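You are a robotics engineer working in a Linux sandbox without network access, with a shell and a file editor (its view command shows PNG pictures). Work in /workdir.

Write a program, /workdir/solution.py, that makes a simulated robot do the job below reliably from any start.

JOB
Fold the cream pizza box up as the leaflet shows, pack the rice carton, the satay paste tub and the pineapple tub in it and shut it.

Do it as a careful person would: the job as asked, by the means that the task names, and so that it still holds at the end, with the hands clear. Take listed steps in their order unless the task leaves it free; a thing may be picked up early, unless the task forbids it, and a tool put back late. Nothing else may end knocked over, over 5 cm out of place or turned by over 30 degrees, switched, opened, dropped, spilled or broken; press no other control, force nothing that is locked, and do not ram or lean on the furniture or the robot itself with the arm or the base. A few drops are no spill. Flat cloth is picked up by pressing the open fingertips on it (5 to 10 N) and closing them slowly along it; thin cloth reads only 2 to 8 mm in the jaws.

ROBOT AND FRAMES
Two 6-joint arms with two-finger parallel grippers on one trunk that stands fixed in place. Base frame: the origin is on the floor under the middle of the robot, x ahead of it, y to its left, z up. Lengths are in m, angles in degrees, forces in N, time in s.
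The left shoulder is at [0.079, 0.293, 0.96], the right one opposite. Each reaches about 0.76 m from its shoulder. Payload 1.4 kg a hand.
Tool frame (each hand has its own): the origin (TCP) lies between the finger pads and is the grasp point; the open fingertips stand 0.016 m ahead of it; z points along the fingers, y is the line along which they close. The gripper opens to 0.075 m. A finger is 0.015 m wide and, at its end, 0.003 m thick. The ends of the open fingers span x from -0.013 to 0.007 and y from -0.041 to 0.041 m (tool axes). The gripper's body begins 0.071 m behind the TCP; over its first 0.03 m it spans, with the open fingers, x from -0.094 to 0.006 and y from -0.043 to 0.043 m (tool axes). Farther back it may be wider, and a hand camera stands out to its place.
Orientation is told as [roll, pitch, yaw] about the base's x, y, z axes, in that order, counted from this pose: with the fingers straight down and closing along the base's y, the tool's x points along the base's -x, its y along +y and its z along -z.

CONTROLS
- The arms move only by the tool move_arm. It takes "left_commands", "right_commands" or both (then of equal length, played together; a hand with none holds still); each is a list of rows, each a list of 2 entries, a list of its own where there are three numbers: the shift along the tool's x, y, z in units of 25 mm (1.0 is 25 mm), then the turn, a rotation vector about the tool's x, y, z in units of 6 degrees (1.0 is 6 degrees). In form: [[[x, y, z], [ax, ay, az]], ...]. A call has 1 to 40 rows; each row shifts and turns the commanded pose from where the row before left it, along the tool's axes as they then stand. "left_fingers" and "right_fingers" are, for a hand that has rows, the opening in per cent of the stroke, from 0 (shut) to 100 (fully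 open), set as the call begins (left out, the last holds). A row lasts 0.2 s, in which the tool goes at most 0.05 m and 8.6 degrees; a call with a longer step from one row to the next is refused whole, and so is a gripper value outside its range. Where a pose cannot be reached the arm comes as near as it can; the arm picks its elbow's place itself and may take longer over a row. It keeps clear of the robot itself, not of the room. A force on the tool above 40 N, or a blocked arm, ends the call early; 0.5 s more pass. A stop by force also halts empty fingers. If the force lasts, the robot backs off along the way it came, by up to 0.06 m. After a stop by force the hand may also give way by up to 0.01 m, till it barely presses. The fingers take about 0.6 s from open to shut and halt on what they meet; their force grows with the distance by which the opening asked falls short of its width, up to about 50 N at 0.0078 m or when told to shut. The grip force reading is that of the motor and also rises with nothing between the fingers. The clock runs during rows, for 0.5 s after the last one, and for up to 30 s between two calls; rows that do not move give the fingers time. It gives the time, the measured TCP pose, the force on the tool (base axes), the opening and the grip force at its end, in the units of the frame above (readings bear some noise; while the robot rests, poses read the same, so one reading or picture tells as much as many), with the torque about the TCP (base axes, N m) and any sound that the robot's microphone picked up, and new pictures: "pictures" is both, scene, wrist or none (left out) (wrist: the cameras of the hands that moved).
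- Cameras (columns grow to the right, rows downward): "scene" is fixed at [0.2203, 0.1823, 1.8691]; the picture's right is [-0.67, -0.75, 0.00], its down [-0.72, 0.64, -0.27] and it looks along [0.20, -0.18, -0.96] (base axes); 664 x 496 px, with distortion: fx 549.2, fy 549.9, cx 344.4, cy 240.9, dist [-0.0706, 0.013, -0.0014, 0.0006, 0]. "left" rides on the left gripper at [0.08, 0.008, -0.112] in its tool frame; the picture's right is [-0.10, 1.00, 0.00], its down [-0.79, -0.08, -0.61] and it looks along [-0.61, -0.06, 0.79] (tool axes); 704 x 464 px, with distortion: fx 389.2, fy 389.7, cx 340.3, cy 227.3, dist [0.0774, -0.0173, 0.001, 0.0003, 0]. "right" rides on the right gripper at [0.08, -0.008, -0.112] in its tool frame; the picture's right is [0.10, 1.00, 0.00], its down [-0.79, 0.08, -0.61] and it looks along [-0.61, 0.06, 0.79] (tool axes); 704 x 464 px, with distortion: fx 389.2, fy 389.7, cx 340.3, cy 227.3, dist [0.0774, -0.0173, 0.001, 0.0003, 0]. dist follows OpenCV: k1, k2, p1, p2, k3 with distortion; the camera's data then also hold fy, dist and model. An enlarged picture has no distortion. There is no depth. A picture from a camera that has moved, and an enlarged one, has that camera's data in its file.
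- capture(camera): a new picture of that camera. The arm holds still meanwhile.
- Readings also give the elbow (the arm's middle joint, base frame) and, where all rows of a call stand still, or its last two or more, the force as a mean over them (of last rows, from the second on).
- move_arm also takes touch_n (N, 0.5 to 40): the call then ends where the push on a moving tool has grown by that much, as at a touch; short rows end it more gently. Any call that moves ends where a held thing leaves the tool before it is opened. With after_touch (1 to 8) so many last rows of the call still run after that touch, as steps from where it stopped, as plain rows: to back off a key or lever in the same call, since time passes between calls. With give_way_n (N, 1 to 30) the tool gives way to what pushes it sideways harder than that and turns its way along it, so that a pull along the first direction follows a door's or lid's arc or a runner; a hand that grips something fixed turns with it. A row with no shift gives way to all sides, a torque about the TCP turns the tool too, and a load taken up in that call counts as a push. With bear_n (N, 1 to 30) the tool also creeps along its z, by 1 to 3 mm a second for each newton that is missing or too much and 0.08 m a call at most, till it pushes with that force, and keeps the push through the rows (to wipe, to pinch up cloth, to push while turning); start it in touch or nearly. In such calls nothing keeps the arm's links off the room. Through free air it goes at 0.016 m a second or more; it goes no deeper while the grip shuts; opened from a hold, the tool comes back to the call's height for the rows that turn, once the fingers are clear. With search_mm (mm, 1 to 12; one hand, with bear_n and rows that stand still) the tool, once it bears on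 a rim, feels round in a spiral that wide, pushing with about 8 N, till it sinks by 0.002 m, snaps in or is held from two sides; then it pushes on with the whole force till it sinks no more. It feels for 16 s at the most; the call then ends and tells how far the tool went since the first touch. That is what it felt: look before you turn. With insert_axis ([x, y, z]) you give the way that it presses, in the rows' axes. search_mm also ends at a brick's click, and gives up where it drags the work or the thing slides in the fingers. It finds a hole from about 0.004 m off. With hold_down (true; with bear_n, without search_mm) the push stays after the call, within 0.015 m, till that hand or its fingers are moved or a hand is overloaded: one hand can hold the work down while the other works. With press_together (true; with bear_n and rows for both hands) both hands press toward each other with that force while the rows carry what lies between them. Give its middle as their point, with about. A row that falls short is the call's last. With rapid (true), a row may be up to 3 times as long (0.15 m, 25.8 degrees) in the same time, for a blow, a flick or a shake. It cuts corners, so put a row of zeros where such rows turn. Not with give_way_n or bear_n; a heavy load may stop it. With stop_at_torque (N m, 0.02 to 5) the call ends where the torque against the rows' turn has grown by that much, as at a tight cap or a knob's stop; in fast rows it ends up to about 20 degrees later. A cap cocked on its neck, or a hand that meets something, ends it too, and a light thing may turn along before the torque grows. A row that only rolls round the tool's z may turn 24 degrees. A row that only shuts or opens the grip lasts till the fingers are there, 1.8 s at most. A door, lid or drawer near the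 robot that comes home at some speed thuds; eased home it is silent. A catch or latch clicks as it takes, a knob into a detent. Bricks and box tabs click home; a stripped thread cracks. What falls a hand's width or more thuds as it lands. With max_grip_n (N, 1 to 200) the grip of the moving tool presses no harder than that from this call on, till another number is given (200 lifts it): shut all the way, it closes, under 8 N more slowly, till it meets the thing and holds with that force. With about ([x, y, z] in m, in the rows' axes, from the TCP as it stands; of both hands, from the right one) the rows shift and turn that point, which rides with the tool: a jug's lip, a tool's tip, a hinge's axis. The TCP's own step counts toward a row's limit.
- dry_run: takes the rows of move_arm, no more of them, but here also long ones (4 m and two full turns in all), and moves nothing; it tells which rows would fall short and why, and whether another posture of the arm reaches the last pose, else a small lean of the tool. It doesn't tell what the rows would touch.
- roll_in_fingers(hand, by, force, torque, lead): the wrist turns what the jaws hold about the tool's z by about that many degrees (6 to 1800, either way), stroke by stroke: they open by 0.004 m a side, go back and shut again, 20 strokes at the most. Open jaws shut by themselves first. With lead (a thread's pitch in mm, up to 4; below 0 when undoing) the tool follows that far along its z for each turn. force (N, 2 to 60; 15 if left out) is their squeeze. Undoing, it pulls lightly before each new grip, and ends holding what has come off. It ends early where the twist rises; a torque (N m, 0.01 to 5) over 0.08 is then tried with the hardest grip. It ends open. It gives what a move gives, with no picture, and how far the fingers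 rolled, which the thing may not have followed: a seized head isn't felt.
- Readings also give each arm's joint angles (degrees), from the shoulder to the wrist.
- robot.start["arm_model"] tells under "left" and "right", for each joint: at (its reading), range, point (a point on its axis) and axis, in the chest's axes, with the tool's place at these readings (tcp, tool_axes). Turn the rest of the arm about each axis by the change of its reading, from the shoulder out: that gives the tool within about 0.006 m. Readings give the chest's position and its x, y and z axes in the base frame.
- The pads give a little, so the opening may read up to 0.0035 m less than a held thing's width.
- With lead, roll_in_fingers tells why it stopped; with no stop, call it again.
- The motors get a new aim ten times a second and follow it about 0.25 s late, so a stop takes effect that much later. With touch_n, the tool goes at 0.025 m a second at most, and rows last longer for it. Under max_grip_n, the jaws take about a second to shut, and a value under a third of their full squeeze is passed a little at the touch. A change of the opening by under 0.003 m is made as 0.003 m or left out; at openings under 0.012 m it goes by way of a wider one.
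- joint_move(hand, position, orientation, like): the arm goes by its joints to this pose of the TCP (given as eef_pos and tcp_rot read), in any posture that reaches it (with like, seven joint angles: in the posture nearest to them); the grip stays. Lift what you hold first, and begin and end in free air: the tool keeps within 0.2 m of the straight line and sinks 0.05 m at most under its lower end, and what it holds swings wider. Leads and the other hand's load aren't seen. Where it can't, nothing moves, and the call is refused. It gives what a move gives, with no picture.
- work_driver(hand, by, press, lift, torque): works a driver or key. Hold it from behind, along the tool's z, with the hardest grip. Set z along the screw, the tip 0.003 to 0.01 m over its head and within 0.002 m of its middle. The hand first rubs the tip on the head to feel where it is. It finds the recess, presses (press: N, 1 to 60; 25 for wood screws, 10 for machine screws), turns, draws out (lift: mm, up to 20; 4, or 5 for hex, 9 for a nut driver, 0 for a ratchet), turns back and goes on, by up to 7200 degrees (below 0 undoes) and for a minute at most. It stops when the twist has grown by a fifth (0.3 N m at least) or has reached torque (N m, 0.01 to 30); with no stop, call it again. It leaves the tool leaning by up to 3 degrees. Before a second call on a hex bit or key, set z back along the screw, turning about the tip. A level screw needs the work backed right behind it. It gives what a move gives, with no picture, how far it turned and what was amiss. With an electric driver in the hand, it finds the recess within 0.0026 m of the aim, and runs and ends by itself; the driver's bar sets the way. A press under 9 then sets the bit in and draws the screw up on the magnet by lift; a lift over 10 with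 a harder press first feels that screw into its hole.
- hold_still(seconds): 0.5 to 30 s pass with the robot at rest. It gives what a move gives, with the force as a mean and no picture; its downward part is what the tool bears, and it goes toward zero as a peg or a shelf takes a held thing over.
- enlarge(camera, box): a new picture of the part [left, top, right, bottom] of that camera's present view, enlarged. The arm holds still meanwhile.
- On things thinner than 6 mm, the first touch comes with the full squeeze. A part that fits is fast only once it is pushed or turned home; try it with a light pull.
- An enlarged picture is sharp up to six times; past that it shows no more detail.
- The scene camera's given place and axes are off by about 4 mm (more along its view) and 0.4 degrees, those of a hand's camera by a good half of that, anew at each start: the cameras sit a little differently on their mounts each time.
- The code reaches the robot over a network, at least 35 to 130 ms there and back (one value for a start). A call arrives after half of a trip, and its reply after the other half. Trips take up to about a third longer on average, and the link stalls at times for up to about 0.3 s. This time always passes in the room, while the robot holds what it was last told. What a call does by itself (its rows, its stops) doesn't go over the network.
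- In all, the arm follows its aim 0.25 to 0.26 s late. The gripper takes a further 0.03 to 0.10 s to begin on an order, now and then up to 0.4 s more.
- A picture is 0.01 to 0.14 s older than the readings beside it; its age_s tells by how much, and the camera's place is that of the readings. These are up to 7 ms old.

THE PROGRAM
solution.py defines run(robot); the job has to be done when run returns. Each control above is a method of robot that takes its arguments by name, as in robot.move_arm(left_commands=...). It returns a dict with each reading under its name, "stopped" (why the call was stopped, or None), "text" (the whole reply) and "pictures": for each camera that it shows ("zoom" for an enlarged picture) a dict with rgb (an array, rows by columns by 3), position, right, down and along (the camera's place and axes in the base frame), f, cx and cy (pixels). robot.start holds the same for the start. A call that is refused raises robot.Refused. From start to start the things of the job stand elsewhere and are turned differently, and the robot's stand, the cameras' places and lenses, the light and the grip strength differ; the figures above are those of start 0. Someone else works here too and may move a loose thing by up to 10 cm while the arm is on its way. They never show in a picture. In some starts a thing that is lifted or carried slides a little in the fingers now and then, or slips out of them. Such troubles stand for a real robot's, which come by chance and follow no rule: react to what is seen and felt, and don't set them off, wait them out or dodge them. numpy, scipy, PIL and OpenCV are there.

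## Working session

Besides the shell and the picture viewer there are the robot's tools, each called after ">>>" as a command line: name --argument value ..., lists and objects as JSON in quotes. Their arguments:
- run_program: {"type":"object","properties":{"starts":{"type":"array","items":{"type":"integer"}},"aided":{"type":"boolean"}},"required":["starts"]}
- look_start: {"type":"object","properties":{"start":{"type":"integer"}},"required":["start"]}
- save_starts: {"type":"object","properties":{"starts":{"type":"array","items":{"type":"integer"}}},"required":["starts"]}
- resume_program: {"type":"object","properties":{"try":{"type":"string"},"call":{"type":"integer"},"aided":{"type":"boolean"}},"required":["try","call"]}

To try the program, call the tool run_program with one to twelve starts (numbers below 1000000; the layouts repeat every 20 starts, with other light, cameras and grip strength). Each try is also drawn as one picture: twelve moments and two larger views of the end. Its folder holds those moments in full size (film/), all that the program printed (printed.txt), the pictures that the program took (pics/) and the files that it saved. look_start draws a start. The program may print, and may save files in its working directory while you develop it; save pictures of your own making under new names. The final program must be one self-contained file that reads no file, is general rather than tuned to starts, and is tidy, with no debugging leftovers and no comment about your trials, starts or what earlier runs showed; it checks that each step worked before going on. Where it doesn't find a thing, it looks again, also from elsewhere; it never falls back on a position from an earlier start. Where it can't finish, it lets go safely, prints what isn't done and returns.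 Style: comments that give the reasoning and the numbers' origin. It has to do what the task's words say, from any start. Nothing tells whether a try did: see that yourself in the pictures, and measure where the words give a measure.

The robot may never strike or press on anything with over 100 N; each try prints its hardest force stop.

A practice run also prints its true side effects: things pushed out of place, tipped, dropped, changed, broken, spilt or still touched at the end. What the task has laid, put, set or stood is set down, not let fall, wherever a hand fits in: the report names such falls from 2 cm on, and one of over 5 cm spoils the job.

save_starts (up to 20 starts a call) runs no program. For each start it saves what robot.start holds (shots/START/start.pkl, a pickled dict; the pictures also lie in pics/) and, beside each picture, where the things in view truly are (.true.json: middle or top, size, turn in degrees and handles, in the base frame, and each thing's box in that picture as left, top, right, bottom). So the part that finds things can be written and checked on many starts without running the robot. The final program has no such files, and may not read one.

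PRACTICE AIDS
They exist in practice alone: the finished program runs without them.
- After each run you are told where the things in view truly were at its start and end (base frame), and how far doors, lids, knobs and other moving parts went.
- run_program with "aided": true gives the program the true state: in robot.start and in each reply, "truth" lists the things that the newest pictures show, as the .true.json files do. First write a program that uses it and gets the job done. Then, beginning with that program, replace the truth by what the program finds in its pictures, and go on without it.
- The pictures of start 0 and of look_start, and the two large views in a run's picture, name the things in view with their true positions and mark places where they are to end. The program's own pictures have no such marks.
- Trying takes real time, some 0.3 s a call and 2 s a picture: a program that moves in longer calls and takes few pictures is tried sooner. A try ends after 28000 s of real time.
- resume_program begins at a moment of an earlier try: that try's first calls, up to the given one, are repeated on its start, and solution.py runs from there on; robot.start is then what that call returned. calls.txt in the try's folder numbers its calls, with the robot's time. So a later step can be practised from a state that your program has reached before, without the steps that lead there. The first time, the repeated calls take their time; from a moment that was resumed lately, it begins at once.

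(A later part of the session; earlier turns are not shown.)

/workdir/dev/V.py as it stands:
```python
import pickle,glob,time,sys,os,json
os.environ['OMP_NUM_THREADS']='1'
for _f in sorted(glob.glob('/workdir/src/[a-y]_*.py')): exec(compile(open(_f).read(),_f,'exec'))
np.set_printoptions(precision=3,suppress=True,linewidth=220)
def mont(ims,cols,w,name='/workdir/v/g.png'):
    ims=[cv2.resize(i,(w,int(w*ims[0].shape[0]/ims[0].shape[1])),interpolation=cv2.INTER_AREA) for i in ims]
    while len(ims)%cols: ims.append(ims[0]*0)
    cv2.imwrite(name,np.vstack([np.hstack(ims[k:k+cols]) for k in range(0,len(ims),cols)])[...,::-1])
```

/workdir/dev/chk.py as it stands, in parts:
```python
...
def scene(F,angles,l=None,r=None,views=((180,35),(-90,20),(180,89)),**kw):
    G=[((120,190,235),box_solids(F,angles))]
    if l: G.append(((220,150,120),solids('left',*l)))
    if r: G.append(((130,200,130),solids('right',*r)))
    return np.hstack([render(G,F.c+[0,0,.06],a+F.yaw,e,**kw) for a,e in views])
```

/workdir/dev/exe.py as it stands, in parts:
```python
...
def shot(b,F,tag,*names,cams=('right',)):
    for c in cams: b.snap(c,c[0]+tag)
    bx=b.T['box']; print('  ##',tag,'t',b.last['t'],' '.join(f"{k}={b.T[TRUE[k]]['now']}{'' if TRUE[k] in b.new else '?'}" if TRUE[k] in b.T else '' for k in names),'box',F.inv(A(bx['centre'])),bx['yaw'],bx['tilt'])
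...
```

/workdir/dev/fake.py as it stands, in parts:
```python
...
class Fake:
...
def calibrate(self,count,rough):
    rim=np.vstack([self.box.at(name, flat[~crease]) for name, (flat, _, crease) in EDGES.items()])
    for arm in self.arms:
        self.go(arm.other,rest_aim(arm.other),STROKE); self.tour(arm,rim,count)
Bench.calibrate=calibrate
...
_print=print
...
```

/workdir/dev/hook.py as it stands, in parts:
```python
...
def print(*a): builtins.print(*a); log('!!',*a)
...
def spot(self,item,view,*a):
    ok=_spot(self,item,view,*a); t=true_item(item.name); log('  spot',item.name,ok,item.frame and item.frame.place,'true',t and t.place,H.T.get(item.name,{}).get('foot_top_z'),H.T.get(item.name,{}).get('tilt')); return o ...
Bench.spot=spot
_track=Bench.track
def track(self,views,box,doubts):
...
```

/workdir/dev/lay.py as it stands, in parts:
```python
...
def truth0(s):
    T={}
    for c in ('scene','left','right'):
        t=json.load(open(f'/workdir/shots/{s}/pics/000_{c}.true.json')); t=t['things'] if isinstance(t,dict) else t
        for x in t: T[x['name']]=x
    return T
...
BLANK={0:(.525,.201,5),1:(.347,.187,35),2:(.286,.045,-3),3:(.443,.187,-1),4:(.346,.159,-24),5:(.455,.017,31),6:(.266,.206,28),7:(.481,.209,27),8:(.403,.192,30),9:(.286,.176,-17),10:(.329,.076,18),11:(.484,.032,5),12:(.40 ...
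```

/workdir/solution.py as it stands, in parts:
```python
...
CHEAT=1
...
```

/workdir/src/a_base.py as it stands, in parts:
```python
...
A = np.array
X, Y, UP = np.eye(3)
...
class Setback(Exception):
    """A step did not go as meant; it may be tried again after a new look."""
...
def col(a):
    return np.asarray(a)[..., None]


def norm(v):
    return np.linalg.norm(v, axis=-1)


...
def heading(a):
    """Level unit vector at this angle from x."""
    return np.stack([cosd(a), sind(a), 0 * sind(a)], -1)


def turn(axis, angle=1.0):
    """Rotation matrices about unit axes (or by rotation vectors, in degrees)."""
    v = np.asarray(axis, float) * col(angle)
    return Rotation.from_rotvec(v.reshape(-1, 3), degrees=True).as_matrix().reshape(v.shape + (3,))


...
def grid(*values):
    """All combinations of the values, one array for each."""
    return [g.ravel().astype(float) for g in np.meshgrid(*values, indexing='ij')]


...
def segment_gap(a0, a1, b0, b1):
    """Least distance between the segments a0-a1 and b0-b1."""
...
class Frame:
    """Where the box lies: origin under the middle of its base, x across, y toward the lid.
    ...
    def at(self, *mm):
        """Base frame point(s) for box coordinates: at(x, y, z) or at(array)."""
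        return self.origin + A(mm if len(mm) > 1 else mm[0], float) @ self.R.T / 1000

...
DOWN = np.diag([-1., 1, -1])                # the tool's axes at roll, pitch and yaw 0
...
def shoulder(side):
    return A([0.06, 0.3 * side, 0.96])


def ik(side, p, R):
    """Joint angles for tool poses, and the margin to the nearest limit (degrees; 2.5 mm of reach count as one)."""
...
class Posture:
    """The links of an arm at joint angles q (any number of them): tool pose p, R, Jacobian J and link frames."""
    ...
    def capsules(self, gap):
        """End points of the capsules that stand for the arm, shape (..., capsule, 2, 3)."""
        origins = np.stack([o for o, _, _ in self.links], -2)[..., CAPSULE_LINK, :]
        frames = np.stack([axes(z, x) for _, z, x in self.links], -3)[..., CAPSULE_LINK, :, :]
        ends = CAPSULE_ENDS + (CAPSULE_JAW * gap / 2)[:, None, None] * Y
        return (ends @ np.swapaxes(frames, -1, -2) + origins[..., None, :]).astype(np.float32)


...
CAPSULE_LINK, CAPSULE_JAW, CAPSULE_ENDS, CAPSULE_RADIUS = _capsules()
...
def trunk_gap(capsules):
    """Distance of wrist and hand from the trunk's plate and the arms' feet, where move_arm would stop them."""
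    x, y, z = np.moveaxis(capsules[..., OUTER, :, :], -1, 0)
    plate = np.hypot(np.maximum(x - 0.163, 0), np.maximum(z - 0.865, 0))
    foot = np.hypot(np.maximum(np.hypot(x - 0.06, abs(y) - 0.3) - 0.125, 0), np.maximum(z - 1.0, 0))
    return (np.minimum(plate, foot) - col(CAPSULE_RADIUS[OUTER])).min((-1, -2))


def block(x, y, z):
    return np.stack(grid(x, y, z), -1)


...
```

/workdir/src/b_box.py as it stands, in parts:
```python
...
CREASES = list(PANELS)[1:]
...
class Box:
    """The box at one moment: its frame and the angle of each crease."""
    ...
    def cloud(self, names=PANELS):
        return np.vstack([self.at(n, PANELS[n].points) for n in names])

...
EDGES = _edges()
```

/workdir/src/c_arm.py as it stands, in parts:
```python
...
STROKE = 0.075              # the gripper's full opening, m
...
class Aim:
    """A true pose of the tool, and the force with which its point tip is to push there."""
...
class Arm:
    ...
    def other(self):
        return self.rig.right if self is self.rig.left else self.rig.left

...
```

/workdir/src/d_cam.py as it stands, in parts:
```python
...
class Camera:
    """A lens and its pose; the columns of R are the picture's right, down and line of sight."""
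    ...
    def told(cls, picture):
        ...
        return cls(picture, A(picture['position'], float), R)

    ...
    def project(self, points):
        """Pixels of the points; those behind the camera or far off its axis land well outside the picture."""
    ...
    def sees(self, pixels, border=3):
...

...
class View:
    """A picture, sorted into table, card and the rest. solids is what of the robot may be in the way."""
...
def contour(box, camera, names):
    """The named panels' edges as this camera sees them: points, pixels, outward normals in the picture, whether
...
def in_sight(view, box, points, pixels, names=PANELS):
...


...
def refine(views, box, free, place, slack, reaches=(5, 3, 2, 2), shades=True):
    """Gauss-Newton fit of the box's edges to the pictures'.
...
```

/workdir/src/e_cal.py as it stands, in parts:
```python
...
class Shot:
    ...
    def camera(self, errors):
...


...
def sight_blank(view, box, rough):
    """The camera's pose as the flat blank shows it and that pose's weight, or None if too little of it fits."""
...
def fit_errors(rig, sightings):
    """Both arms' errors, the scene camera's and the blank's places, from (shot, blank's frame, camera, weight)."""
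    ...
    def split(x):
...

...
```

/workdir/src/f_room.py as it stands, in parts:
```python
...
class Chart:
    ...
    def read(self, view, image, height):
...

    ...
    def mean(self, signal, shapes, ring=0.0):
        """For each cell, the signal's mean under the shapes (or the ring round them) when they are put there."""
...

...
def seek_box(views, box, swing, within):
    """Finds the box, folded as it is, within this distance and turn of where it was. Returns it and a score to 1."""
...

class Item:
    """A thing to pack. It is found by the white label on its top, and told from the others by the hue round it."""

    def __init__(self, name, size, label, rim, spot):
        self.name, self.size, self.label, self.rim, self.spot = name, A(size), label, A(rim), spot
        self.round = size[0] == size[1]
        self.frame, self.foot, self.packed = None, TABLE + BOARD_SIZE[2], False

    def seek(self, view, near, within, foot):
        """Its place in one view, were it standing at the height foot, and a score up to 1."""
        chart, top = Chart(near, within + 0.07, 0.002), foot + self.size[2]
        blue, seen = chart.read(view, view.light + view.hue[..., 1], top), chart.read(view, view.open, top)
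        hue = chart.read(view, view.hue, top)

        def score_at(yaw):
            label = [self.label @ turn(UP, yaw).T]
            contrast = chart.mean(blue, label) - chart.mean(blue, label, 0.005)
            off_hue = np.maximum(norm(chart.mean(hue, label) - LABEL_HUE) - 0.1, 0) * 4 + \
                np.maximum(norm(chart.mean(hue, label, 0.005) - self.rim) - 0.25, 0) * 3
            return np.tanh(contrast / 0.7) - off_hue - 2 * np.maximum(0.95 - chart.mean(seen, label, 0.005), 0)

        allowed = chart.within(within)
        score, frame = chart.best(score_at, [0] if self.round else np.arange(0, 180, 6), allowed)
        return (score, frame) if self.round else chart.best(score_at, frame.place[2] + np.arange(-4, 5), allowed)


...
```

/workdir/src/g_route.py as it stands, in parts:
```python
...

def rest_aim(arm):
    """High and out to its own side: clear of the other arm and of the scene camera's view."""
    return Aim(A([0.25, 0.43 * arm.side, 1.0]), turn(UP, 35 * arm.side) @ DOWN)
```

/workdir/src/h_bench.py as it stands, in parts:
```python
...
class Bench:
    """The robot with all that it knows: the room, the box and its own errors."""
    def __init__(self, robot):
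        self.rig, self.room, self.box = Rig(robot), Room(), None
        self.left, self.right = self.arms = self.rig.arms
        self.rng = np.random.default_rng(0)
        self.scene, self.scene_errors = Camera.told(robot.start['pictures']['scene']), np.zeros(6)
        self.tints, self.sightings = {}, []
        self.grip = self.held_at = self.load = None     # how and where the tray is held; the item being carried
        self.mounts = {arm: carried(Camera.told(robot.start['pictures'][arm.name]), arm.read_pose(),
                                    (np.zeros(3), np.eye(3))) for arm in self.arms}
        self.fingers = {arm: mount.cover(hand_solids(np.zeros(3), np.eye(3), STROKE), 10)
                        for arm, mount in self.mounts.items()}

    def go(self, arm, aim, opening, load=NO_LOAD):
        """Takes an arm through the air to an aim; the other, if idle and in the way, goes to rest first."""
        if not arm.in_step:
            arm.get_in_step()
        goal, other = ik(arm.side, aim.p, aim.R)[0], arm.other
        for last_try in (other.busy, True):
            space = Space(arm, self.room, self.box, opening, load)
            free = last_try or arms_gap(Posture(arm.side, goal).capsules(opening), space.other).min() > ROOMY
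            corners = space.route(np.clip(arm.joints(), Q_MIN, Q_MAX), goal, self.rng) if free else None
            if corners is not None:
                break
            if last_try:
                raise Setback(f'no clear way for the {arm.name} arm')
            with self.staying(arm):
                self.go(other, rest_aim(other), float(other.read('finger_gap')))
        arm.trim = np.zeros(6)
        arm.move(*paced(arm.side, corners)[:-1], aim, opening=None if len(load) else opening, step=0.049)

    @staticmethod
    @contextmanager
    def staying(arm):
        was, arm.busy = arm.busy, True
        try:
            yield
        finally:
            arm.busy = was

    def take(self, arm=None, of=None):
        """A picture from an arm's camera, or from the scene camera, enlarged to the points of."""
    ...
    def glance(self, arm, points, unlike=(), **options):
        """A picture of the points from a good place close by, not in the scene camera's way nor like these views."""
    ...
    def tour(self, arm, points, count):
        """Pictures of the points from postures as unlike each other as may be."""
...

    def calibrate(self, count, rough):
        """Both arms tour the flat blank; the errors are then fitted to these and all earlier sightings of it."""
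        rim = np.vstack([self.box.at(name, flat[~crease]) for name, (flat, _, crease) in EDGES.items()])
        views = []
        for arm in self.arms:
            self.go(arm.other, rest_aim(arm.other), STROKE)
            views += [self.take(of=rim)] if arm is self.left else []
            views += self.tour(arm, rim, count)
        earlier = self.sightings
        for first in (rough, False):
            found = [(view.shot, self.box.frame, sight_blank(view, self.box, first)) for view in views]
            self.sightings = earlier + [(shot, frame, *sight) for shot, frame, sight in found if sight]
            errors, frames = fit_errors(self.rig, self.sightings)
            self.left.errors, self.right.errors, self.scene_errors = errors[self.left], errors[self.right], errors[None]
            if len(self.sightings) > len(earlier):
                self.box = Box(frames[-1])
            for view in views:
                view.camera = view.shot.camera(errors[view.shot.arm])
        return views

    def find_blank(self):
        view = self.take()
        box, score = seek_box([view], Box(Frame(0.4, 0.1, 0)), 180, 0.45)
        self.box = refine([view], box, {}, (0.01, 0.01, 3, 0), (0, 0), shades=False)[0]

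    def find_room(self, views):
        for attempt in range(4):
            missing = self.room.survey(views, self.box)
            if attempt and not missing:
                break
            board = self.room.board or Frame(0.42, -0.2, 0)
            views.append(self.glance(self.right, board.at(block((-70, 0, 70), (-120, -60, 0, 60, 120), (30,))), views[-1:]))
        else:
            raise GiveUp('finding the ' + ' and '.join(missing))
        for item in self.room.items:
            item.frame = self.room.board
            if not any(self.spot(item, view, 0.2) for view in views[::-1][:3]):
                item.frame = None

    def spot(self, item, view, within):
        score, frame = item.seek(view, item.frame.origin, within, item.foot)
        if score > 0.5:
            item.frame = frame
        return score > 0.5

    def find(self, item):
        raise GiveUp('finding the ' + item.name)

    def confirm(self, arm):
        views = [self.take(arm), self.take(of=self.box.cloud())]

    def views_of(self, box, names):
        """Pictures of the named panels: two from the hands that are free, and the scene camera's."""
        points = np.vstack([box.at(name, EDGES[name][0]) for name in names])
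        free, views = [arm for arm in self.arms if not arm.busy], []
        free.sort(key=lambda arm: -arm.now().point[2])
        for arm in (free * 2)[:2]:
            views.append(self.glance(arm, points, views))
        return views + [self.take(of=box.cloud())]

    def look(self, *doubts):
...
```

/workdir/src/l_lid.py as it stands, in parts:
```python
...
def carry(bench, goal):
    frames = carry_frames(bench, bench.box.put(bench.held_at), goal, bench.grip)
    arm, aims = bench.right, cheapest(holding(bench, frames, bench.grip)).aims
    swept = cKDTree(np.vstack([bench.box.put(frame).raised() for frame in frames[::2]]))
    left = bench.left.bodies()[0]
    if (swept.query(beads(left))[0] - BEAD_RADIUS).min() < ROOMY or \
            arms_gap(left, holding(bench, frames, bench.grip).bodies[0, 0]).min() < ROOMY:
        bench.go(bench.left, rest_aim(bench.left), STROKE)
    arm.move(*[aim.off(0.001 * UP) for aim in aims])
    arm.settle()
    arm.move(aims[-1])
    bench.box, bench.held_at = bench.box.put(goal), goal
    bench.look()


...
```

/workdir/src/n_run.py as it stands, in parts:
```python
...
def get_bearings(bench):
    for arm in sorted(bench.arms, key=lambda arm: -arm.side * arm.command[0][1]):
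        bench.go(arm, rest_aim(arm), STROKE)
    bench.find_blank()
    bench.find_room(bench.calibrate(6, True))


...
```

>>> run_program --starts '[5]' --aided true

```text
start 5: the program ran to its end; ended at 47 s after 28 calls; force stops 0; side effects: none; picture: runs/061_start5/film.png
truly, at the start (base frame, m): cream pizza box middle [0.455, 0.017, 0.742], turned 31.0 degrees; rice carton middle [0.569, -0.232, 0.764], turned -66.0 degrees; cream pizza box inside top [0.454, 0.018, 0.743], turned 31.0 degrees; satay paste tub middle [0.411, -0.302, 0.765], turned -66.0 degrees; pineapple tub middle [0.488, -0.268, 0.765], turned -66.0 degrees; cream pizza box left back ear middle [0.31, 0.057, 0.742], turned to -0.0 degrees (shut 90.0, open 0.0); cream pizza box left lid wing middle [0.264, 0.154, 0.741], turned to 0.0 degrees (shut 90.0, open 0.0); cream pizza box left side middle [0.366, -0.036, 0.742], turned to -0.0 degrees (shut 90.0, open 0.0); cream pizza box back wall middle [0.399, 0.111, 0.742], turned to -0.0 degrees (shut 90.0, open 0.0); cream pizza box lid middle [0.346, 0.2, 0.741], turned to 0.0 degrees (shut 90.0, open 0.0); cream pizza box left front ear middle [0.423, -0.132, 0.742], turned to -0.0 degrees (shut 90.0, open 0.0); rice kit board middle [0.488, -0.268, 0.744], turned -66.0 degrees; cream pizza box lid flap middle [0.295, 0.286, 0.741], turned to -0.0 degrees (shut 90.0, open 0.0); cream pizza box right back ear middle [0.489, 0.164, 0.742], turned to -0.0 degrees (shut 90.0, open 0.0); cream pizza box right lid wing middle [0.426, 0.251, 0.741], turned to 0.0 degrees (shut 90.0, open 0.0); cream pizza box front wall middle [0.511, -0.077, 0.742], turned to -0.0 degrees (shut 90.0, open 0.0)
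truly, at the end (base frame, m): cream pizza box middle [0.455, 0.017, 0.742], turned 31.0 degrees; rice carton middle [0.569, -0.232, 0.764], turned -66.0 degrees; cream pizza box inside top [0.454, 0.018, 0.743], turned 31.0 degrees; satay paste tub middle [0.411, -0.302, 0.765], turned -66.0 degrees; pineapple tub middle [0.488, -0.268, 0.765], turned -66.0 degrees; cream pizza box left front ear middle [0.423, -0.132, 0.742], turned to -0.0 degrees (shut 90.0, open 0.0); cream pizza box lid flap middle [0.295, 0.286, 0.741], turned to -0.0 degrees (shut 90.0, open 0.0); cream pizza box left side middle [0.366, -0.036, 0.742], turned to -0.0 degrees (shut 90.0, open 0.0); rice kit board middle [0.488, -0.268, 0.744], turned -66.0 degrees; cream pizza box front wall middle [0.511, -0.077, 0.742], turned to -0.0 degrees (shut 90.0, open 0.0); cream pizza box wall top middle [0.525, -0.099, 0.742], turned to 0.0 degrees (shut 90.0, open 0.0); cream pizza box lid middle [0.346, 0.2, 0.741], turned to 0.0 degrees (shut 90.0, open 0.0); cream pizza box right lid wing middle [0.426, 0.251, 0.741], turned to 0.0 degrees (shut 90.0, open 0.0); cream pizza box inner wall middle [0.538, -0.121, 0.742], turned to 0.0 degrees (shut 90.0, open 0.0); cream pizza box left back ear middle [0.31, 0.057, 0.742], turned to -0.0 degrees (shut 90.0, open 0.0); cream pizza box left lid wing middle [0.264, 0.154, 0.741], turned to 0.0 degrees (shut 90.0, open 0.0)
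truly, parts that move: cream pizza box left back ear turns from 90 (shut) to 0 (open) degrees: -0 at the start, -0 to -0 on the way, -0 at the end; cream pizza box left lid wing turns from 90 (shut) to 0 (open) degrees: 0 at the start, 0 to 0 on the way, 0 at the end; cream pizza box left side turns from 90 (shut) to 0 (open) degrees: -0 at the start, -0 to -0 on the way, -0 at the end; cream pizza box back wall turns from 90 (shut) to 0 (open) degrees: -0 at the start, -0 to -0 on the way, -0 at the end; cream pizza box lid turns from 90 (shut) to 0 (open) degrees: 0 at the start, 0 to 0 on the way, 0 at the end; cream pizza box left front ear turns from 90 (shut) to 0 (open) degrees: -0 at the start, -0 to -0 on the way, -0 at the end; cream pizza box lid flap turns from 90 (shut) to 0 (open) degrees: -0 at the start, -0 to -0 on the way, -0 at the end; cream pizza box right back ear turns from 90 (shut) to 0 (open) degrees: -0 at the start, -0 to -0 on the way, -0 at the end
```

```bash
cd /workdir; cut -c1-250 runs/061_start5/log.txt
```

```text
[0 0] STAGE get_bearings
[20 29] calibrated 0 blank [  0.547   0.436 -90.      0.   ] true [ 0.455  0.017 31.     0.   ]
[28 46] Traceback (most recent call last):
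  File "solution.py", line 2451, in run
    save(bench); log('STAGE',STAGES[H.stage].__name__); STAGES[H.stage](bench)
                                                        ~~~~~~~~~~~~~~~^^^^^^^
  File "solution.py", line 2293, in get_bearings
    bench.find_room(bench.calibrate(6, True))
    ~~~~~~~~~~~~~~~^^^^^^^^^^^^^^^^^^^^^^^^^^
  File "solution.py", line 2410, in find_room
    _room(self,views); r=self.room; log('room edge',r.edge.place,'leaflet',r.leaflet.place,'board',r.board.place,[i.frame and i.frame.place for i in r.items],'true',[true_item(i.name) and true_item(i.name).place for i in r.items])
    ~~~~~^^^^^^^^^^^^
  File "solution.py", line 1308, in find_room
    raise GiveUp('finding the ' + ' and '.join(missing))
<run_path>.GiveUp: finding the board

[28 46] END real 47 cpu 10 mem 280 true [  0.547   0.436 -90.      0.   ] 
```

```bash
cd /workdir; cat > dev/R.py <<'EOF'
# offline access to recorded runs
exec(open('/workdir/dev/V.py').read()); exec(open('/workdir/dev/lay.py').read())
import zlib
def unplain(b): return b and Box(Frame(*b[0]),b[1])
class Run:
    def __init__(s,name):
        s.dir=glob.glob(f'/workdir/runs/{name}*')[0]; s.name=s.dir.split('/')[-1]; s.recs=[]; f=open(s.dir+'/rec.pkl','rb')
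        while True:
            try: s.recs.append(pickle.load(f))
            except EOFError: break
        s.views={r['call']:r for r in s.recs if r['kind']=='view'}; s.tracks=[r for r in s.recs if r['kind']=='track']
        s.files={}
        pics=sorted(p for p in glob.glob(s.dir+'/pics/*.png') if not os.path.basename(p).startswith('000'))
        for p,c in zip(pics[-len(s.views):],s.views): s.files[c]=p
    def view(s,call):
        r=s.views[call]; rgb=cv2.imread(s.files[call])[...,::-1].copy(); cam=Camera(dict(r['lens'],rgb=rgb),r['position'],r['R'])
        op=np.unpackbits(np.frombuffer(zlib.decompress(r['open']),np.uint8))[:rgb.shape[0]*rgb.shape[1]].reshape(rgb.shape[:2])>0
        cam.cover=lambda *a: ~op
        v=View(cam,[],r['tint']); del cam.cover; v.rec=r; v.name=r['name']; return v
def draw(v,boxes=(),cols=((255,0,0),(0,255,0),(0,128,255)),cam=None,gain=None,mask=True):
    im=v.camera.picture['rgb'].astype(float); im=np.clip(im*(gain or 200/np.percentile(im,97)),0,255).astype(np.uint8)
    if mask: im[~v.open]//=2
    for b,c in zip(boxes,cols):
        pts,px,n,o,_=contour(b,cam or v.camera,CREASES); ok=o&in_sight(v,b,pts,px)
        for p in px[ok]: cv2.circle(im,(int(p[0]*4),int(p[1]*4)),4,c,-1,shift=2)
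    return im
EOF
ls runs/061_start5/pics | tr '\n' ' '; python3 -c "
exec(open('/workdir/dev/R.py').read())
r=Run('061'); c=list(r.views); print(c)
v=r.view(c[0]); im=draw(v); m=np.dstack([v.card,v.table,~v.open]).astype(np.uint8)*255
mont([im,m,draw(r.view(c[1])),draw(r.view(c[2]))],2,560); print(v.tint)
"
```

```text
000_left.json 000_left.png 000_right.json 000_right.png 000_scene.json 000_scene.png 006_scene.json 006_scene.png 008_zoom.json 008_zoom.png 011_left.json 011_left.png 013_left.json 013_left.png 015_left.json 015_left.png 018_left.json 018_left.png 020_left.json 020_left.png 022_left.json 022_left.png 026_right.json 026_right.png 029_right.json 029_right.png 031_right.json 031_right.png 034_right.json 034_right.png [5, 7, 9, 11, 13, 15, 17, 19, 22, 24, 26, 28]
[-0.1   -0.189]
```

View /workdir/v/g.png

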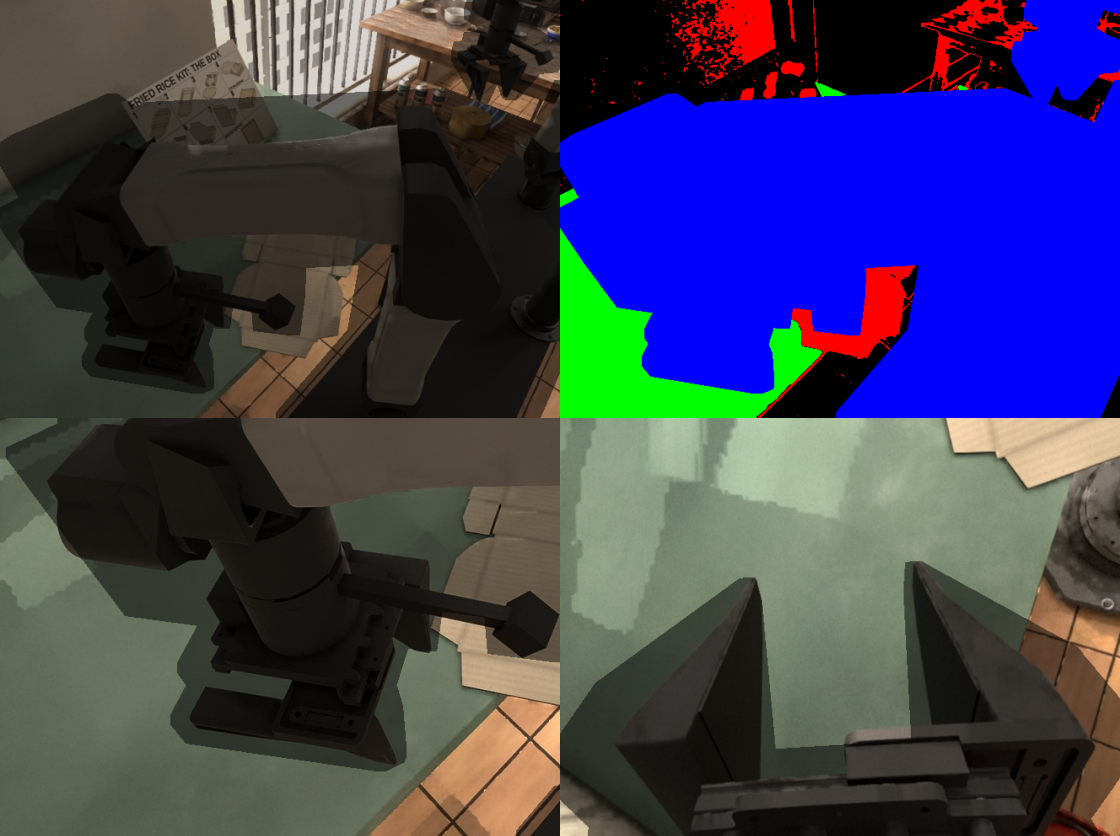

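```bash
cd /workdir; cat > /tmp/t2.py <<'EOF'
exec(open('/workdir/dev/R.py').read())
for n in range(20):
    s=pickle.load(open(f'shots/{n}/start.pkl','rb')); cam=Camera.told(s['pictures']['scene']); pts=Box(Frame(.39,.08,-4)).cloud()[::40]
    out=[]
    for side in (1,-1):
        x,y,yaw=grid((.12,.19,.26,.33),(.2,.3,.43,.52),(-35,0,35,70)); p=np.c_[x,y*side,1+0*x]; R=turn(UP,yaw*side)@DOWN
        q,m=ik(side,p,R); C=Posture(side,q).capsules(.075); ok=(m>10)&(trunk_gap(C)>.02)
        g=segment_gap(C[:,None,:,0],C[:,None,:,1],pts[:,None],cam.position)-CAPSULE_RADIUS
        hid=(g.min(-1)<.015).mean(1); hid[~ok]=9; k=np.argmin(hid+.01*np.hypot(x-.25,y-.43)+1e-5*abs(yaw-35)); d=(x==.26)&(y==.43)&(yaw==35)
        out.append(f'{hid[d][0]:.2f} -> {hid[k]:.2f} {x[k]} {y[k]} {yaw[k]:.0f}')
    print(n,cam.position.round(2),'seen',cam.sees(cam.project(pts)).mean().round(2),out, A(s['left_eef_pos']).round(2),A(s['right_eef_pos']).round(2))
EOF
python3 /tmp/t2.py
```

```text
0 [0.22 0.18 1.87] seen 1.0 ['9.00 -> 9.00 0.26 0.43 35', '9.00 -> 9.00 0.26 0.43 35'] [0.35 0.18 0.95] [ 0.27 -0.46  0.99]
1 [ 0.18 -0.05  1.78] seen 1.0 ['9.00 -> 9.00 0.26 0.43 35', '9.00 -> 9.00 0.26 0.43 35'] [0.3  0.15 1.02] [ 0.3  -0.14  1.  ]
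2 [ 0.14 -0.24  1.71] seen 1.0 ['9.00 -> 9.00 0.26 0.43 35', '9.00 -> 9.00 0.26 0.43 35'] [ 0.27 -0.    0.95] [ 0.33 -0.33  0.95]
3 [0.24 0.39 1.74] seen 1.0 ['9.00 -> 9.00 0.26 0.43 35', '9.00 -> 9.00 0.26 0.43 35'] [0.31 0.14 0.97] [ 0.32 -0.11  0.95]
4 [ 0.07 -0.72  1.29] seen 1.0 ['9.00 -> 9.00 0.26 0.43 35', '9.00 -> 9.00 0.26 0.43 35'] [0.26 0.07 0.99] [ 0.29 -0.17  1.  ]
5 [0.04 0.53 1.44] seen 1.0 ['9.00 -> 9.00 0.26 0.43 35', '9.00 -> 9.00 0.26 0.43 35'] [0.27 0.04 0.95] [ 0.29 -0.26  0.95]
6 [-0.1  -0.19  2.17] seen 1.0 ['9.00 -> 9.00 0.26 0.43 35', '9.00 -> 9.00 0.26 0.43 35'] [0.35 0.19 0.95] [ 0.27 -0.45  1.  ]
7 [0.2  0.57 2.06] seen 1.0 ['9.00 -> 9.00 0.26 0.43 35', '9.00 -> 9.00 0.26 0.43 35'] [0.29 0.17 0.99] [ 0.32 -0.1   0.95]
8 [ 0.12 -0.16  1.84] seen 1.0 ['9.00 -> 9.00 0.26 0.43 35', '9.00 -> 9.00 0.26 0.43 35'] [0.31 0.12 0.99] [ 0.26 -0.47  1.01]
9 [ 0.01 -0.01  1.48] seen 1.0 ['9.00 -> 9.00 0.26 0.43 35', '9.00 -> 9.00 0.26 0.43 35'] [0.32 0.1  0.96] [ 0.3  -0.15  0.97]
10 [0.07 0.68 1.45] seen 1.0 ['9.00 -> 9.00 0.26 0.43 35', '9.00 -> 9.00 0.26 0.43 35'] [0.27 0.02 0.95] [ 0.29 -0.27  0.95]
11 [0.06 0.26 2.08] seen 1.0 ['9.00 -> 9.00 0.26 0.43 35', '9.00 -> 9.00 0.26 0.43 35'] [0.27 0.02 0.95] [ 0.29 -0.27  0.98]
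12 [0.23 0.64 1.6 ] seen 1.0 ['9.00 -> 9.00 0.26 0.43 35', '9.00 -> 9.00 0.26 0.43 35'] [0.26 0.09 1.01] [ 0.33 -0.22  0.95]
13 [0.25 0.36 1.78] seen 1.0 ['9.00 -> 9.00 0.26 0.43 35', '9.00 -> 9.00 0.26 0.43 35'] [0.32 0.09 0.95] [ 0.31 -0.12  0.98]
14 [ 0.19 -0.19  1.72] seen 1.0 ['9.00 -> 9.00 0.26 0.43 35', '9.00 -> 9.00 0.26 0.43 35'] [0.33 0.08 0.95] [ 0.37 -0.25  0.95]
15 [0.32 0.23 1.84] seen 1.0 ['9.00 -> 9.00 0.26 0.43 35', '9.00 -> 9.00 0.26 0.43 35'] [0.27 0.05 0.95] [ 0.23 -0.5   1.02]
16 [0.17 0.77 1.57] seen 1.0 ['9.00 -> 9.00 0.26 0.43 35', '9.00 -> 9.00 0.26 0.43 35'] [0.33 0.22 0.95] [ 0.25 -0.1   1.02]
17 [0.03 0.67 1.56] seen 1.0 ['9.00 -> 9.00 0.26 0.43 35', '9.00 -> 9.00 0.26 0.43 35'] [0.31 0.12 0.95] [ 0.32 -0.54  0.95]
18 [ 0.04 -0.41  1.68] seen 1.0 ['9.00 -> 9.00 0.26 0.43 35', '9.00 -> 9.00 0.26 0.43 35'] [0.36 0.16 0.95] [ 0.28 -0.44  0.95]
19 [0.22 0.53 1.76] seen 1.0 ['9.00 -> 9.00 0.26 0.43 35', '9.00 -> 9.00 0.26 0.43 35'] [0.3  0.15 0.98] [ 0.32 -0.08  0.95]
```

```bash
cd /workdir; cat > /tmp/t2.py <<'EOF'
exec(open('/workdir/dev/R.py').read())
for n in range(20):
    s=pickle.load(open(f'shots/{n}/start.pkl','rb')); cam=Camera.told(s['pictures']['scene']); pts=Box(Frame(.39,.08,-4)).cloud()[::40]
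    out=[]
    for side in (1,-1):
        sw,r,z=grid(np.arange(-20,111,10),(.2,.26),(.93,.99)); p=shoulder(side)*[1,1,0]+heading(sw*side)*col(r)+UP*col(z); R=turn(UP,sw*side)@turn(Y,-15)@DOWN
        q,m=ik(side,p,R); C=Posture(side,q).capsules(.075); ok=(m>8)&(trunk_gap(C)>.02)
        g=segment_gap(C[:,None,:,0],C[:,None,:,1],pts[:,None],cam.position)-CAPSULE_RADIUS
        hid=(g.min(-1)<.015).mean(1); hid[~ok]=9; k=np.argmin(hid+.001*abs(sw-35)); d=(sw==40)&(r==.26)&(z==.99)
        out.append(f'{hid[d][0]:.2f} -> {hid[k]:.2f} {sw[k]} {r[k]} {z[k]}')
    print(n,cam.position.round(2),out,ok.sum())
print(q[d],m[d],p[d],trunk_gap(C)[d])
EOF
python3 /tmp/t2.py
```

```text
0 [0.22 0.18 1.87] ['0.00 -> 0.00 30.0 0.2 0.99', '0.00 -> 0.00 30.0 0.2 0.99'] 28
1 [ 0.18 -0.05  1.78] ['0.00 -> 0.00 30.0 0.2 0.99', '0.00 -> 0.00 30.0 0.2 0.99'] 28
2 [ 0.14 -0.24  1.71] ['0.00 -> 0.00 30.0 0.2 0.99', '0.00 -> 0.00 30.0 0.2 0.99'] 28
3 [0.24 0.39 1.74] ['0.00 -> 0.00 40.0 0.2 0.99', '0.00 -> 0.00 30.0 0.2 0.99'] 28
4 [ 0.07 -0.72  1.29] ['0.00 -> 0.00 30.0 0.2 0.99', '0.51 -> 0.00 100.0 0.2 0.99'] 28
5 [0.04 0.53 1.44] ['0.81 -> 0.00 110.0 0.2 0.99', '0.00 -> 0.00 30.0 0.2 0.99'] 28
6 [-0.1  -0.19  2.17] ['0.00 -> 0.00 30.0 0.2 0.99', '0.00 -> 0.00 30.0 0.2 0.99'] 28
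7 [0.2  0.57 2.06] ['0.07 -> 0.00 50.0 0.2 0.99', '0.00 -> 0.00 30.0 0.2 0.99'] 28
8 [ 0.12 -0.16  1.84] ['0.00 -> 0.00 30.0 0.2 0.99', '0.00 -> 0.00 30.0 0.2 0.99'] 28
9 [ 0.01 -0.01  1.48] ['0.00 -> 0.00 30.0 0.2 0.99', '0.00 -> 0.00 30.0 0.2 0.99'] 28
10 [0.07 0.68 1.45] ['0.78 -> 0.00 90.0 0.2 0.99', '0.00 -> 0.00 30.0 0.2 0.99'] 28
11 [0.06 0.26 2.08] ['0.00 -> 0.00 40.0 0.2 0.99', '0.00 -> 0.00 30.0 0.2 0.99'] 28
12 [0.23 0.64 1.6 ] ['0.44 -> 0.00 60.0 0.2 0.99', '0.00 -> 0.00 30.0 0.2 0.99'] 28
13 [0.25 0.36 1.78] ['0.00 -> 0.00 40.0 0.2 0.99', '0.00 -> 0.00 30.0 0.2 0.99'] 28
14 [ 0.19 -0.19  1.72] ['0.00 -> 0.00 30.0 0.2 0.99', '0.00 -> 0.00 30.0 0.2 0.99'] 28
15 [0.32 0.23 1.84] ['0.00 -> 0.00 30.0 0.2 0.99', '0.00 -> 0.00 30.0 0.2 0.99'] 28
16 [0.17 0.77 1.57] ['0.89 -> 0.00 70.0 0.2 0.99', '0.00 -> 0.00 30.0 0.2 0.99'] 28
17 [0.03 0.67 1.56] ['0.83 -> 0.00 100.0 0.2 0.99', '0.00 -> 0.00 30.0 0.2 0.99'] 28
18 [ 0.04 -0.41  1.68] ['0.00 -> 0.00 30.0 0.2 0.99', '0.00 -> 0.00 30.0 0.2 0.99'] 28
19 [0.22 0.53 1.76] ['0.09 -> 0.00 50.0 0.2 0.99', '0.00 -> 0.00 30.0 0.2 0.99'] 28
[[-40.     -6.956 108.089  63.867  90.     -0.   ]] [24.133] [[ 0.259 -0.467  0.99 ]] [0.066]
```

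```bash
cd /workdir; python3 - <<'EOF'
import re
p='/workdir/src/g_route.py'; s=open(p).read()
i=s.index('def rest_aim')
s=s[:i]+'''WORKPLACE = Frame(0.39, 0.08, 0)       # about where the work is done


def rest_aim(side, eye):
    """High and out to the arm's own side, as far as it takes to leave the scene camera a free view of the work."""
    swings = np.arange(30, 111, 10) * side
    p, R = shoulder(side) + 0.22 * heading(swings) + 0.03 * UP, turn(UP, swings) @ turn(Y, -15) @ DOWN
    a, b = np.moveaxis(Posture(side, ik(side, p, R)[0]).capsules(STROKE)[:, None], -2, 0)
    hidden = (segment_gap(a, b, Box(WORKPLACE).cloud()[::40, None], eye) < CAPSULE_RADIUS + 0.02).any(-1)
    best = hidden.mean(1).round(1).argmin()
    return Aim(p[best], R[best])
'''
open(p,'w').write(s)
p='/workdir/src/h_bench.py'; s=open(p).read()
s=s.replace("""        self.tints, self.sightings = {}, []
""","""        self.rests = {arm: rest_aim(arm.side, self.scene.position) for arm in self.arms}
        self.tints, self.sightings = {}, []
""")
s=s.replace("self.go(other, rest_aim(other), float(other.read('finger_gap')))","self.rest(other)")
s=s.replace("self.go(arm.other, rest_aim(arm.other), STROKE)","self.rest(arm.other)")
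s=s.replace("""    @staticmethod
    @contextmanager""","""    def rest(self, arm):
        self.go(arm, self.rests[arm], STROKE)

    @staticmethod
    @contextmanager""")
open(p,'w').write(s)
for f in ('l_lid','n_run'):
    p=f'/workdir/src/{f}.py'; s=open(p).read()
    s=s.replace("bench.go(bench.left, rest_aim(bench.left), STROKE)","bench.rest(bench.left)").replace("bench.go(arm, rest_aim(arm), STROKE)","bench.rest(arm)")
    open(p,'w').write(s)
p='/workdir/dev/fake.py'; s=open(p).read(); s=s.replace("self.go(arm.other,rest_aim(arm.other),STROKE)","self.rest(arm.other)"); open(p,'w').write(s)
EOF
grep -n rest_aim src/*.py
cat > /tmp/t3.py <<'EOF'
exec(open('/workdir/dev/R.py').read())
class Rb:
    def __init__(s,n): s.start=pickle.load(open(f'shots/{n}/start.pkl','rb'))
    def capture(s,camera): return s.start
for n in range(20):
    b=Bench(Rb(n)); v=b.take(); t=time.time(); box,sc=seek_box([v],Box(Frame(.4,.1,0)),180,.45); T=Box(Frame(*BLANK[n])); px=v.camera.project(T.cloud())
    print(n,round(sc,2),box.frame.place[:3]-BLANK[n],'visible',v.read(v.open,px).mean().round(2),round(time.time()-t,1),[round(np.degrees(np.arctan2(*(a.p-shoulder(k.side))[1::-1]))) for k,a in b.rests.items()])
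EOF
python3 /tmp/t3.py
```

```text
src/g_route.py:82:def rest_aim(side, eye):
src/h_bench.py:13:        self.rests = {arm: rest_aim(arm.side, self.scene.position) for arm in self.arms}
0 0.61 [ 0.004 -0.005  1.   ] visible 0.54 1.5 [30, -30]
1 0.3 [0.011 0.001 1.   ] visible 0.34 1.5 [30, -30]
2 0.29 [  0.451   0.077 162.   ] visible 0.37 1.5 [30, -30]
3 0.73 [-0.008  0.002  1.   ] visible 0.76 1.5 [40, -30]
4 0.6 [0.004 0.017 0.   ] visible 0.79 1.5 [30, -100]
5 0.66 [ 0.001  0.009 -1.   ] visible 0.88 1.5 [110, -30]
6 0.29 [ 0.002  0.007 -1.   ] visible 0.45 1.5 [30, -30]
7 0.8 [ 0.006 -0.001  0.   ] visible 0.89 1.4 [50, -30]
8 0.47 [  0.377  -0.187 -33.   ] visible 0.31 1.4 [30, -30]
9 0.38 [-0.001  0.006 -1.   ] visible 0.54 1.4 [30, -30]
10 0.69 [-0.008 -0.002  0.   ] visible 0.89 1.5 [90, -30]
11 0.67 [0.012 0.005 1.   ] visible 0.67 1.4 [40, -30]
12 0.78 [-0.002 -0.004  1.   ] visible 0.99 1.5 [60, -30]
13 0.88 [0.    0.003 1.   ] visible 0.97 1.5 [40, -30]
14 0.51 [-0.005  0.004  1.   ] visible 0.55 1.5 [30, -30]
15 0.85 [ 0.012 -0.002  2.   ] visible 0.99 1.5 [30, -30]
16 0.87 [ 0.006 -0.014  0.   ] visible 0.95 1.5 [70, -30]
17 0.87 [-0.002  0.007 -1.   ] visible 0.99 1.5 [100, -30]
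18 0.51 [-0.005  0.008 -1.   ] visible 0.61 1.5 [30, -30]
19 0.83 [0.008 0.001 0.   ] visible 0.83 1.6 [50, -30]
```

```bash
cd /workdir; python3 - <<'EOF'
p='/workdir/src/h_bench.py'; s=open(p).read()
i,j=s.index('    def calibrate('),s.index('    def find_room(')
s=s[:i]+'''    def find_blank(self):
        """Searches the table for the flat blank: with the scene camera, and with the hands' if that leaves doubt."""
        for arm in sorted(self.arms, key=lambda arm: -arm.side * arm.command[0][1]):
            self.rest(arm)
        views = [self.take()]
        for arm in (self.left, self.right, self.left, None):
            box, score = seek_box(views, Box(WORKPLACE), 180, 0.45)
            if score > 0.6 or not arm:      # a blank in full view scores 0.8, other light things under 0.5
                break
            area = WORKPLACE.at(block((-100, 0, 100), 80 + 120 * arm.side + A([-120, 0, 120]), (0,)))
            views.append(self.glance(arm, area, views[1:], reach=(0.35, 0.5), height=0.15))
        self.box = blank_in(views[0], box)

    def calibrate(self, count, rough):
        """Both arms tour the flat blank; the errors are then fitted to these and all earlier sightings of it."""
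        rim = np.vstack([self.box.at(name, flat[~crease]) for name, (flat, _, crease) in EDGES.items()])
        for arm in self.arms:
            self.rest(arm)
        views = [self.take(of=rim)]
        for arm in self.arms:
            views += self.tour(arm, rim, count)
            self.rest(arm)
        views.append(self.take(of=rim))
        before, after = (blank_in(view, seek_box([view], self.box, 21, 0.12)[0]) for view in (views[0], views[-1]))
        if norm(before.cloud() - after.cloud()).max() > 0.005:
            raise Setback('the blank was moved while it was being measured')
        for first in (rough, False):
            found = [(view.shot, self.box.frame, sight_blank(view, self.box, first)) for view in views]
            found = [(shot, frame, *sight) for shot, frame, sight in found if sight]
            if min(sum(sighting[0].arm is arm for sighting in found) for arm in self.arms) < count / 2:
                raise Setback('the hands do not see the blank where it was thought to be')
            errors, frames = fit_errors(self.rig, self.sightings + found)
            self.box = Box(frames[-1])
            for view in views:
                view.camera = view.shot.camera(errors[view.shot.arm])
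        self.left.errors, self.right.errors, self.scene_errors = errors[self.left], errors[self.right], errors[None]
        self.sightings += found
        return views

'''+s[j:]
open(p,'w').write(s)
p='/workdir/src/f_room.py'; s=open(p).read()
s=s.replace('''class Item:''','''def blank_in(view, box):
    """The flat blank, moved by up to a centimetre so that it fits this view."""
    return refine([view], box, {}, (0.01, 0.01, 3, 0), (0, 0), (8, 5, 3, 2), shades=False)[0]


class Item:''')
open(p,'w').write(s)
p='/workdir/src/n_run.py'; s=open(p).read()
s=s.replace('''    for arm in sorted(bench.arms, key=lambda arm: -arm.side * arm.command[0][1]):
        bench.rest(arm)
    bench.find_blank()''','''    bench.find_blank()''')
open(p,'w').write(s)
EOF
python3 - <<'EOF'
p='/workdir/dev/R.py'; s=open(p).read()
s=s.replace("""        pics=sorted(p for p in glob.glob(s.dir+'/pics/*.png') if not os.path.basename(p).startswith('000'))""","""        pics=sorted((p for p in glob.glob(s.dir+'/pics/*.png') if not os.path.basename(p).startswith('000')),key=lambda p:int(os.path.basename(p).split('_')[0]))""")
open(p,'w').write(s)
EOF
cat > /tmp/t4.py <<'EOF'
# smoke test of the picture path with the fake robot (start pictures stand in for all)
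exec(open('/workdir/dev/V.py').read()); keep={k:getattr(Bench,k) for k in ('take','calibrate','find_blank','find_room','spot')}
src=open('/workdir/dev/fake.py').read().split('\n',2)[2]; exec(open('/workdir/dev/lay.py').read()); exec(src)
for k,v in keep.items(): setattr(Bench,k,v)
Fake.capture=lambda s,camera: s.start
Fake.enlarge=lambda s,camera,box: dict(pictures=dict(zoom=s.start['pictures']['scene']))
LOG=[]; b=Bench(Fake(13)); b.find_blank(); _print(b.box.frame.place)
try: v=b.calibrate(2,True); _print(b.box.frame.place)
except Setback as e: _print(e)
b.find_room([b.take()]); _print([i.frame and i.frame.place for i in b.room.items],{k:v.get('centre') for k,v in truth0(13).items() if 'pizza' not in k})
EOF
python3 /tmp/t4.py
```

```text
[ 0.555  0.204 17.387  0.   ]
the hands do not see the blank where it was thought to beTraceback (most recent call last):
  File "/tmp/t4.py", line 10, in <module>
    b.find_room([b.take()]); _print([i.frame and i.frame.place for i in b.room.items],{k:v.get('centre') for k,v in truth0(13).items() if 'pizza' not in k})
    ~~~~~~~~~~~^^^^^^^^^^^^
  File "/workdir/src/h_bench.py", line 172, in find_room
    raise GiveUp('finding the ' + ' and '.join(missing))
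GiveUp: finding the leaflet and board
```

```bash
cd /workdir; cat > /tmp/t5.py <<'EOF'
exec(open('/workdir/dev/R.py').read())
class Rb:
    def __init__(s,n): s.start=pickle.load(open(f'shots/{n}/start.pkl','rb'))
    def capture(s,camera): return s.start
for n in range(20):
    b=Bench(Rb(n)); T=truth0(n); out=[]
    for arm in (None,b.right):
        v=b.take(arm)
        for it in b.room.items:
            t=T.get(it.name); sc,F=it.seek(v,BOARD[n],.2,it.foot)
            if not t: out.append(f'{sc:5.2f} ?      '); continue
            px=v.camera.project(A(t['centre'])+UP*.016); vis=v.read(v.open,px[None])[0]>.5
            out.append(f"{sc:5.2f} {'v' if vis else '-'}{norm(F.place[:2]-t['centre'][:2])*1000:4.0f}"+(f" {(F.place[2]-t['yaw']+90)%180-90:3.0f}" if not it.round else ''))
    print(n,' | '.join(out))
EOF
python3 /tmp/t5.py
```

```text
0  0.76 v   5   0 |  0.74 v   2 |  0.38 v   3 |  0.49 -  70 -80 |  0.08 - 192 | -0.25 -  43
1  0.08 - 270  75 |  0.07 v 130 | -1.44 -  84 |  0.71 v  38   1 |  0.88 v  27 |  0.83 v  29
2  0.78 v   6   0 |  0.75 v  13 |  0.48 v  10 |  0.58 -  86 -87 |  0.46 - 166 |  0.88 v   8
3 -0.14 - 250  65 | -0.11 - 143 | -1.91 - 201 |  0.79 v  17   0 |  0.76 v  17 |  0.43 v  20
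4  0.72 v   9   0 |  0.73 v  14 |  0.56 v   8 |  0.73 v  13   4 |  0.24 - 212 |  0.82 v   9
5 -0.26 - 149  12 | -0.67 - 258 | -2.30 - 200 |  0.76 v  15  -2 |  0.76 v   7 |  0.42 v  12
6  0.75 v  14   1 |  0.72 v   9 |  0.10 v   9 |  0.84 v  33   1 |  0.46 - 186 |  0.73 -  28
7 -0.18 - 112  -2 | -0.18 - 163 | -1.60 -  94 |  0.26 - 167  50 |  0.74 v  18 |  0.34 v  19
8  0.82 v   8  -1 |  0.81 v  11 |  0.56 v   9 |  0.79 v  24   2 |  0.32 v 163 |  0.81 v  22
9  0.40 v  23   0 |  0.81 v  15 |  0.42 v  13 |  0.41 - 211 -35 |  0.83 v  20 |  0.86 v  13
10  0.25 - 282   0 |  0.27 - 121 | -1.35 - 199 |  0.66 v  16  -2 |  0.78 v  19 |  0.84 v  10
11  0.42 v  14  -2 |  0.78 v  11 |  0.08 v  12 |  0.85 v  17  -5 |  0.84 v  32 |  0.86 v  21
12  0.28 v  29 -13 |  0.67 v   7 | -0.03 v   8 |  0.67 v  20  -5 |  0.25 - 154 |  0.55 v   9
13 -0.23 - 127  70 | -0.71 - 170 | -2.12 - 110 |  0.31 - 169 -22 |  0.69 v  29 | -0.84 - 104
14  0.04 - 252 -83 |  0.13 v 270 | -1.66 - 199 |  0.74 v   7  -3 |  0.80 v   4 |  0.57 v   4
15  0.76 v   9  -3 |  0.71 v  12 |  0.49 v   8 |  0.32 - 250 -26 |  0.33 v 165 | -1.28 - 180
16  0.07 - 113  79 |  0.12 v  15 | -1.44 -  99 |  0.84 v  10  -2 |  0.78 v  14 |  0.71 v  12
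17 -0.62 - 196  43 | -0.12 - 235 | -1.79 - 200 |  0.44 - 109 -11 |  0.29 -  64 |  0.72 v  19
18  0.73 v  12   1 |  0.70 v   8 |  0.34 v  11 |  0.23 - 172  50 |  0.37 - 275 | -1.38 - 197
19 -1.08 - 139 -78 | -1.39 - 204 | -2.98 - 133 |  0.39 - 204  19 |  0.80 v  11 |  0.02 -  11
```

```bash
cd /workdir; python3 - <<'EOF'
p='/workdir/dev/hook.py'; s=open(p).read()
s=s.replace("H.T.get(item.name,{}).get('tilt')); return ok","H.T.get(item.name,{}).get('tilt'))\n    if CHEAT and t: item.frame=t; return True\n    return ok")
open(p,'w').write(s)
EOF
dev/mk cheat=1
```

```text
2488 lines
```

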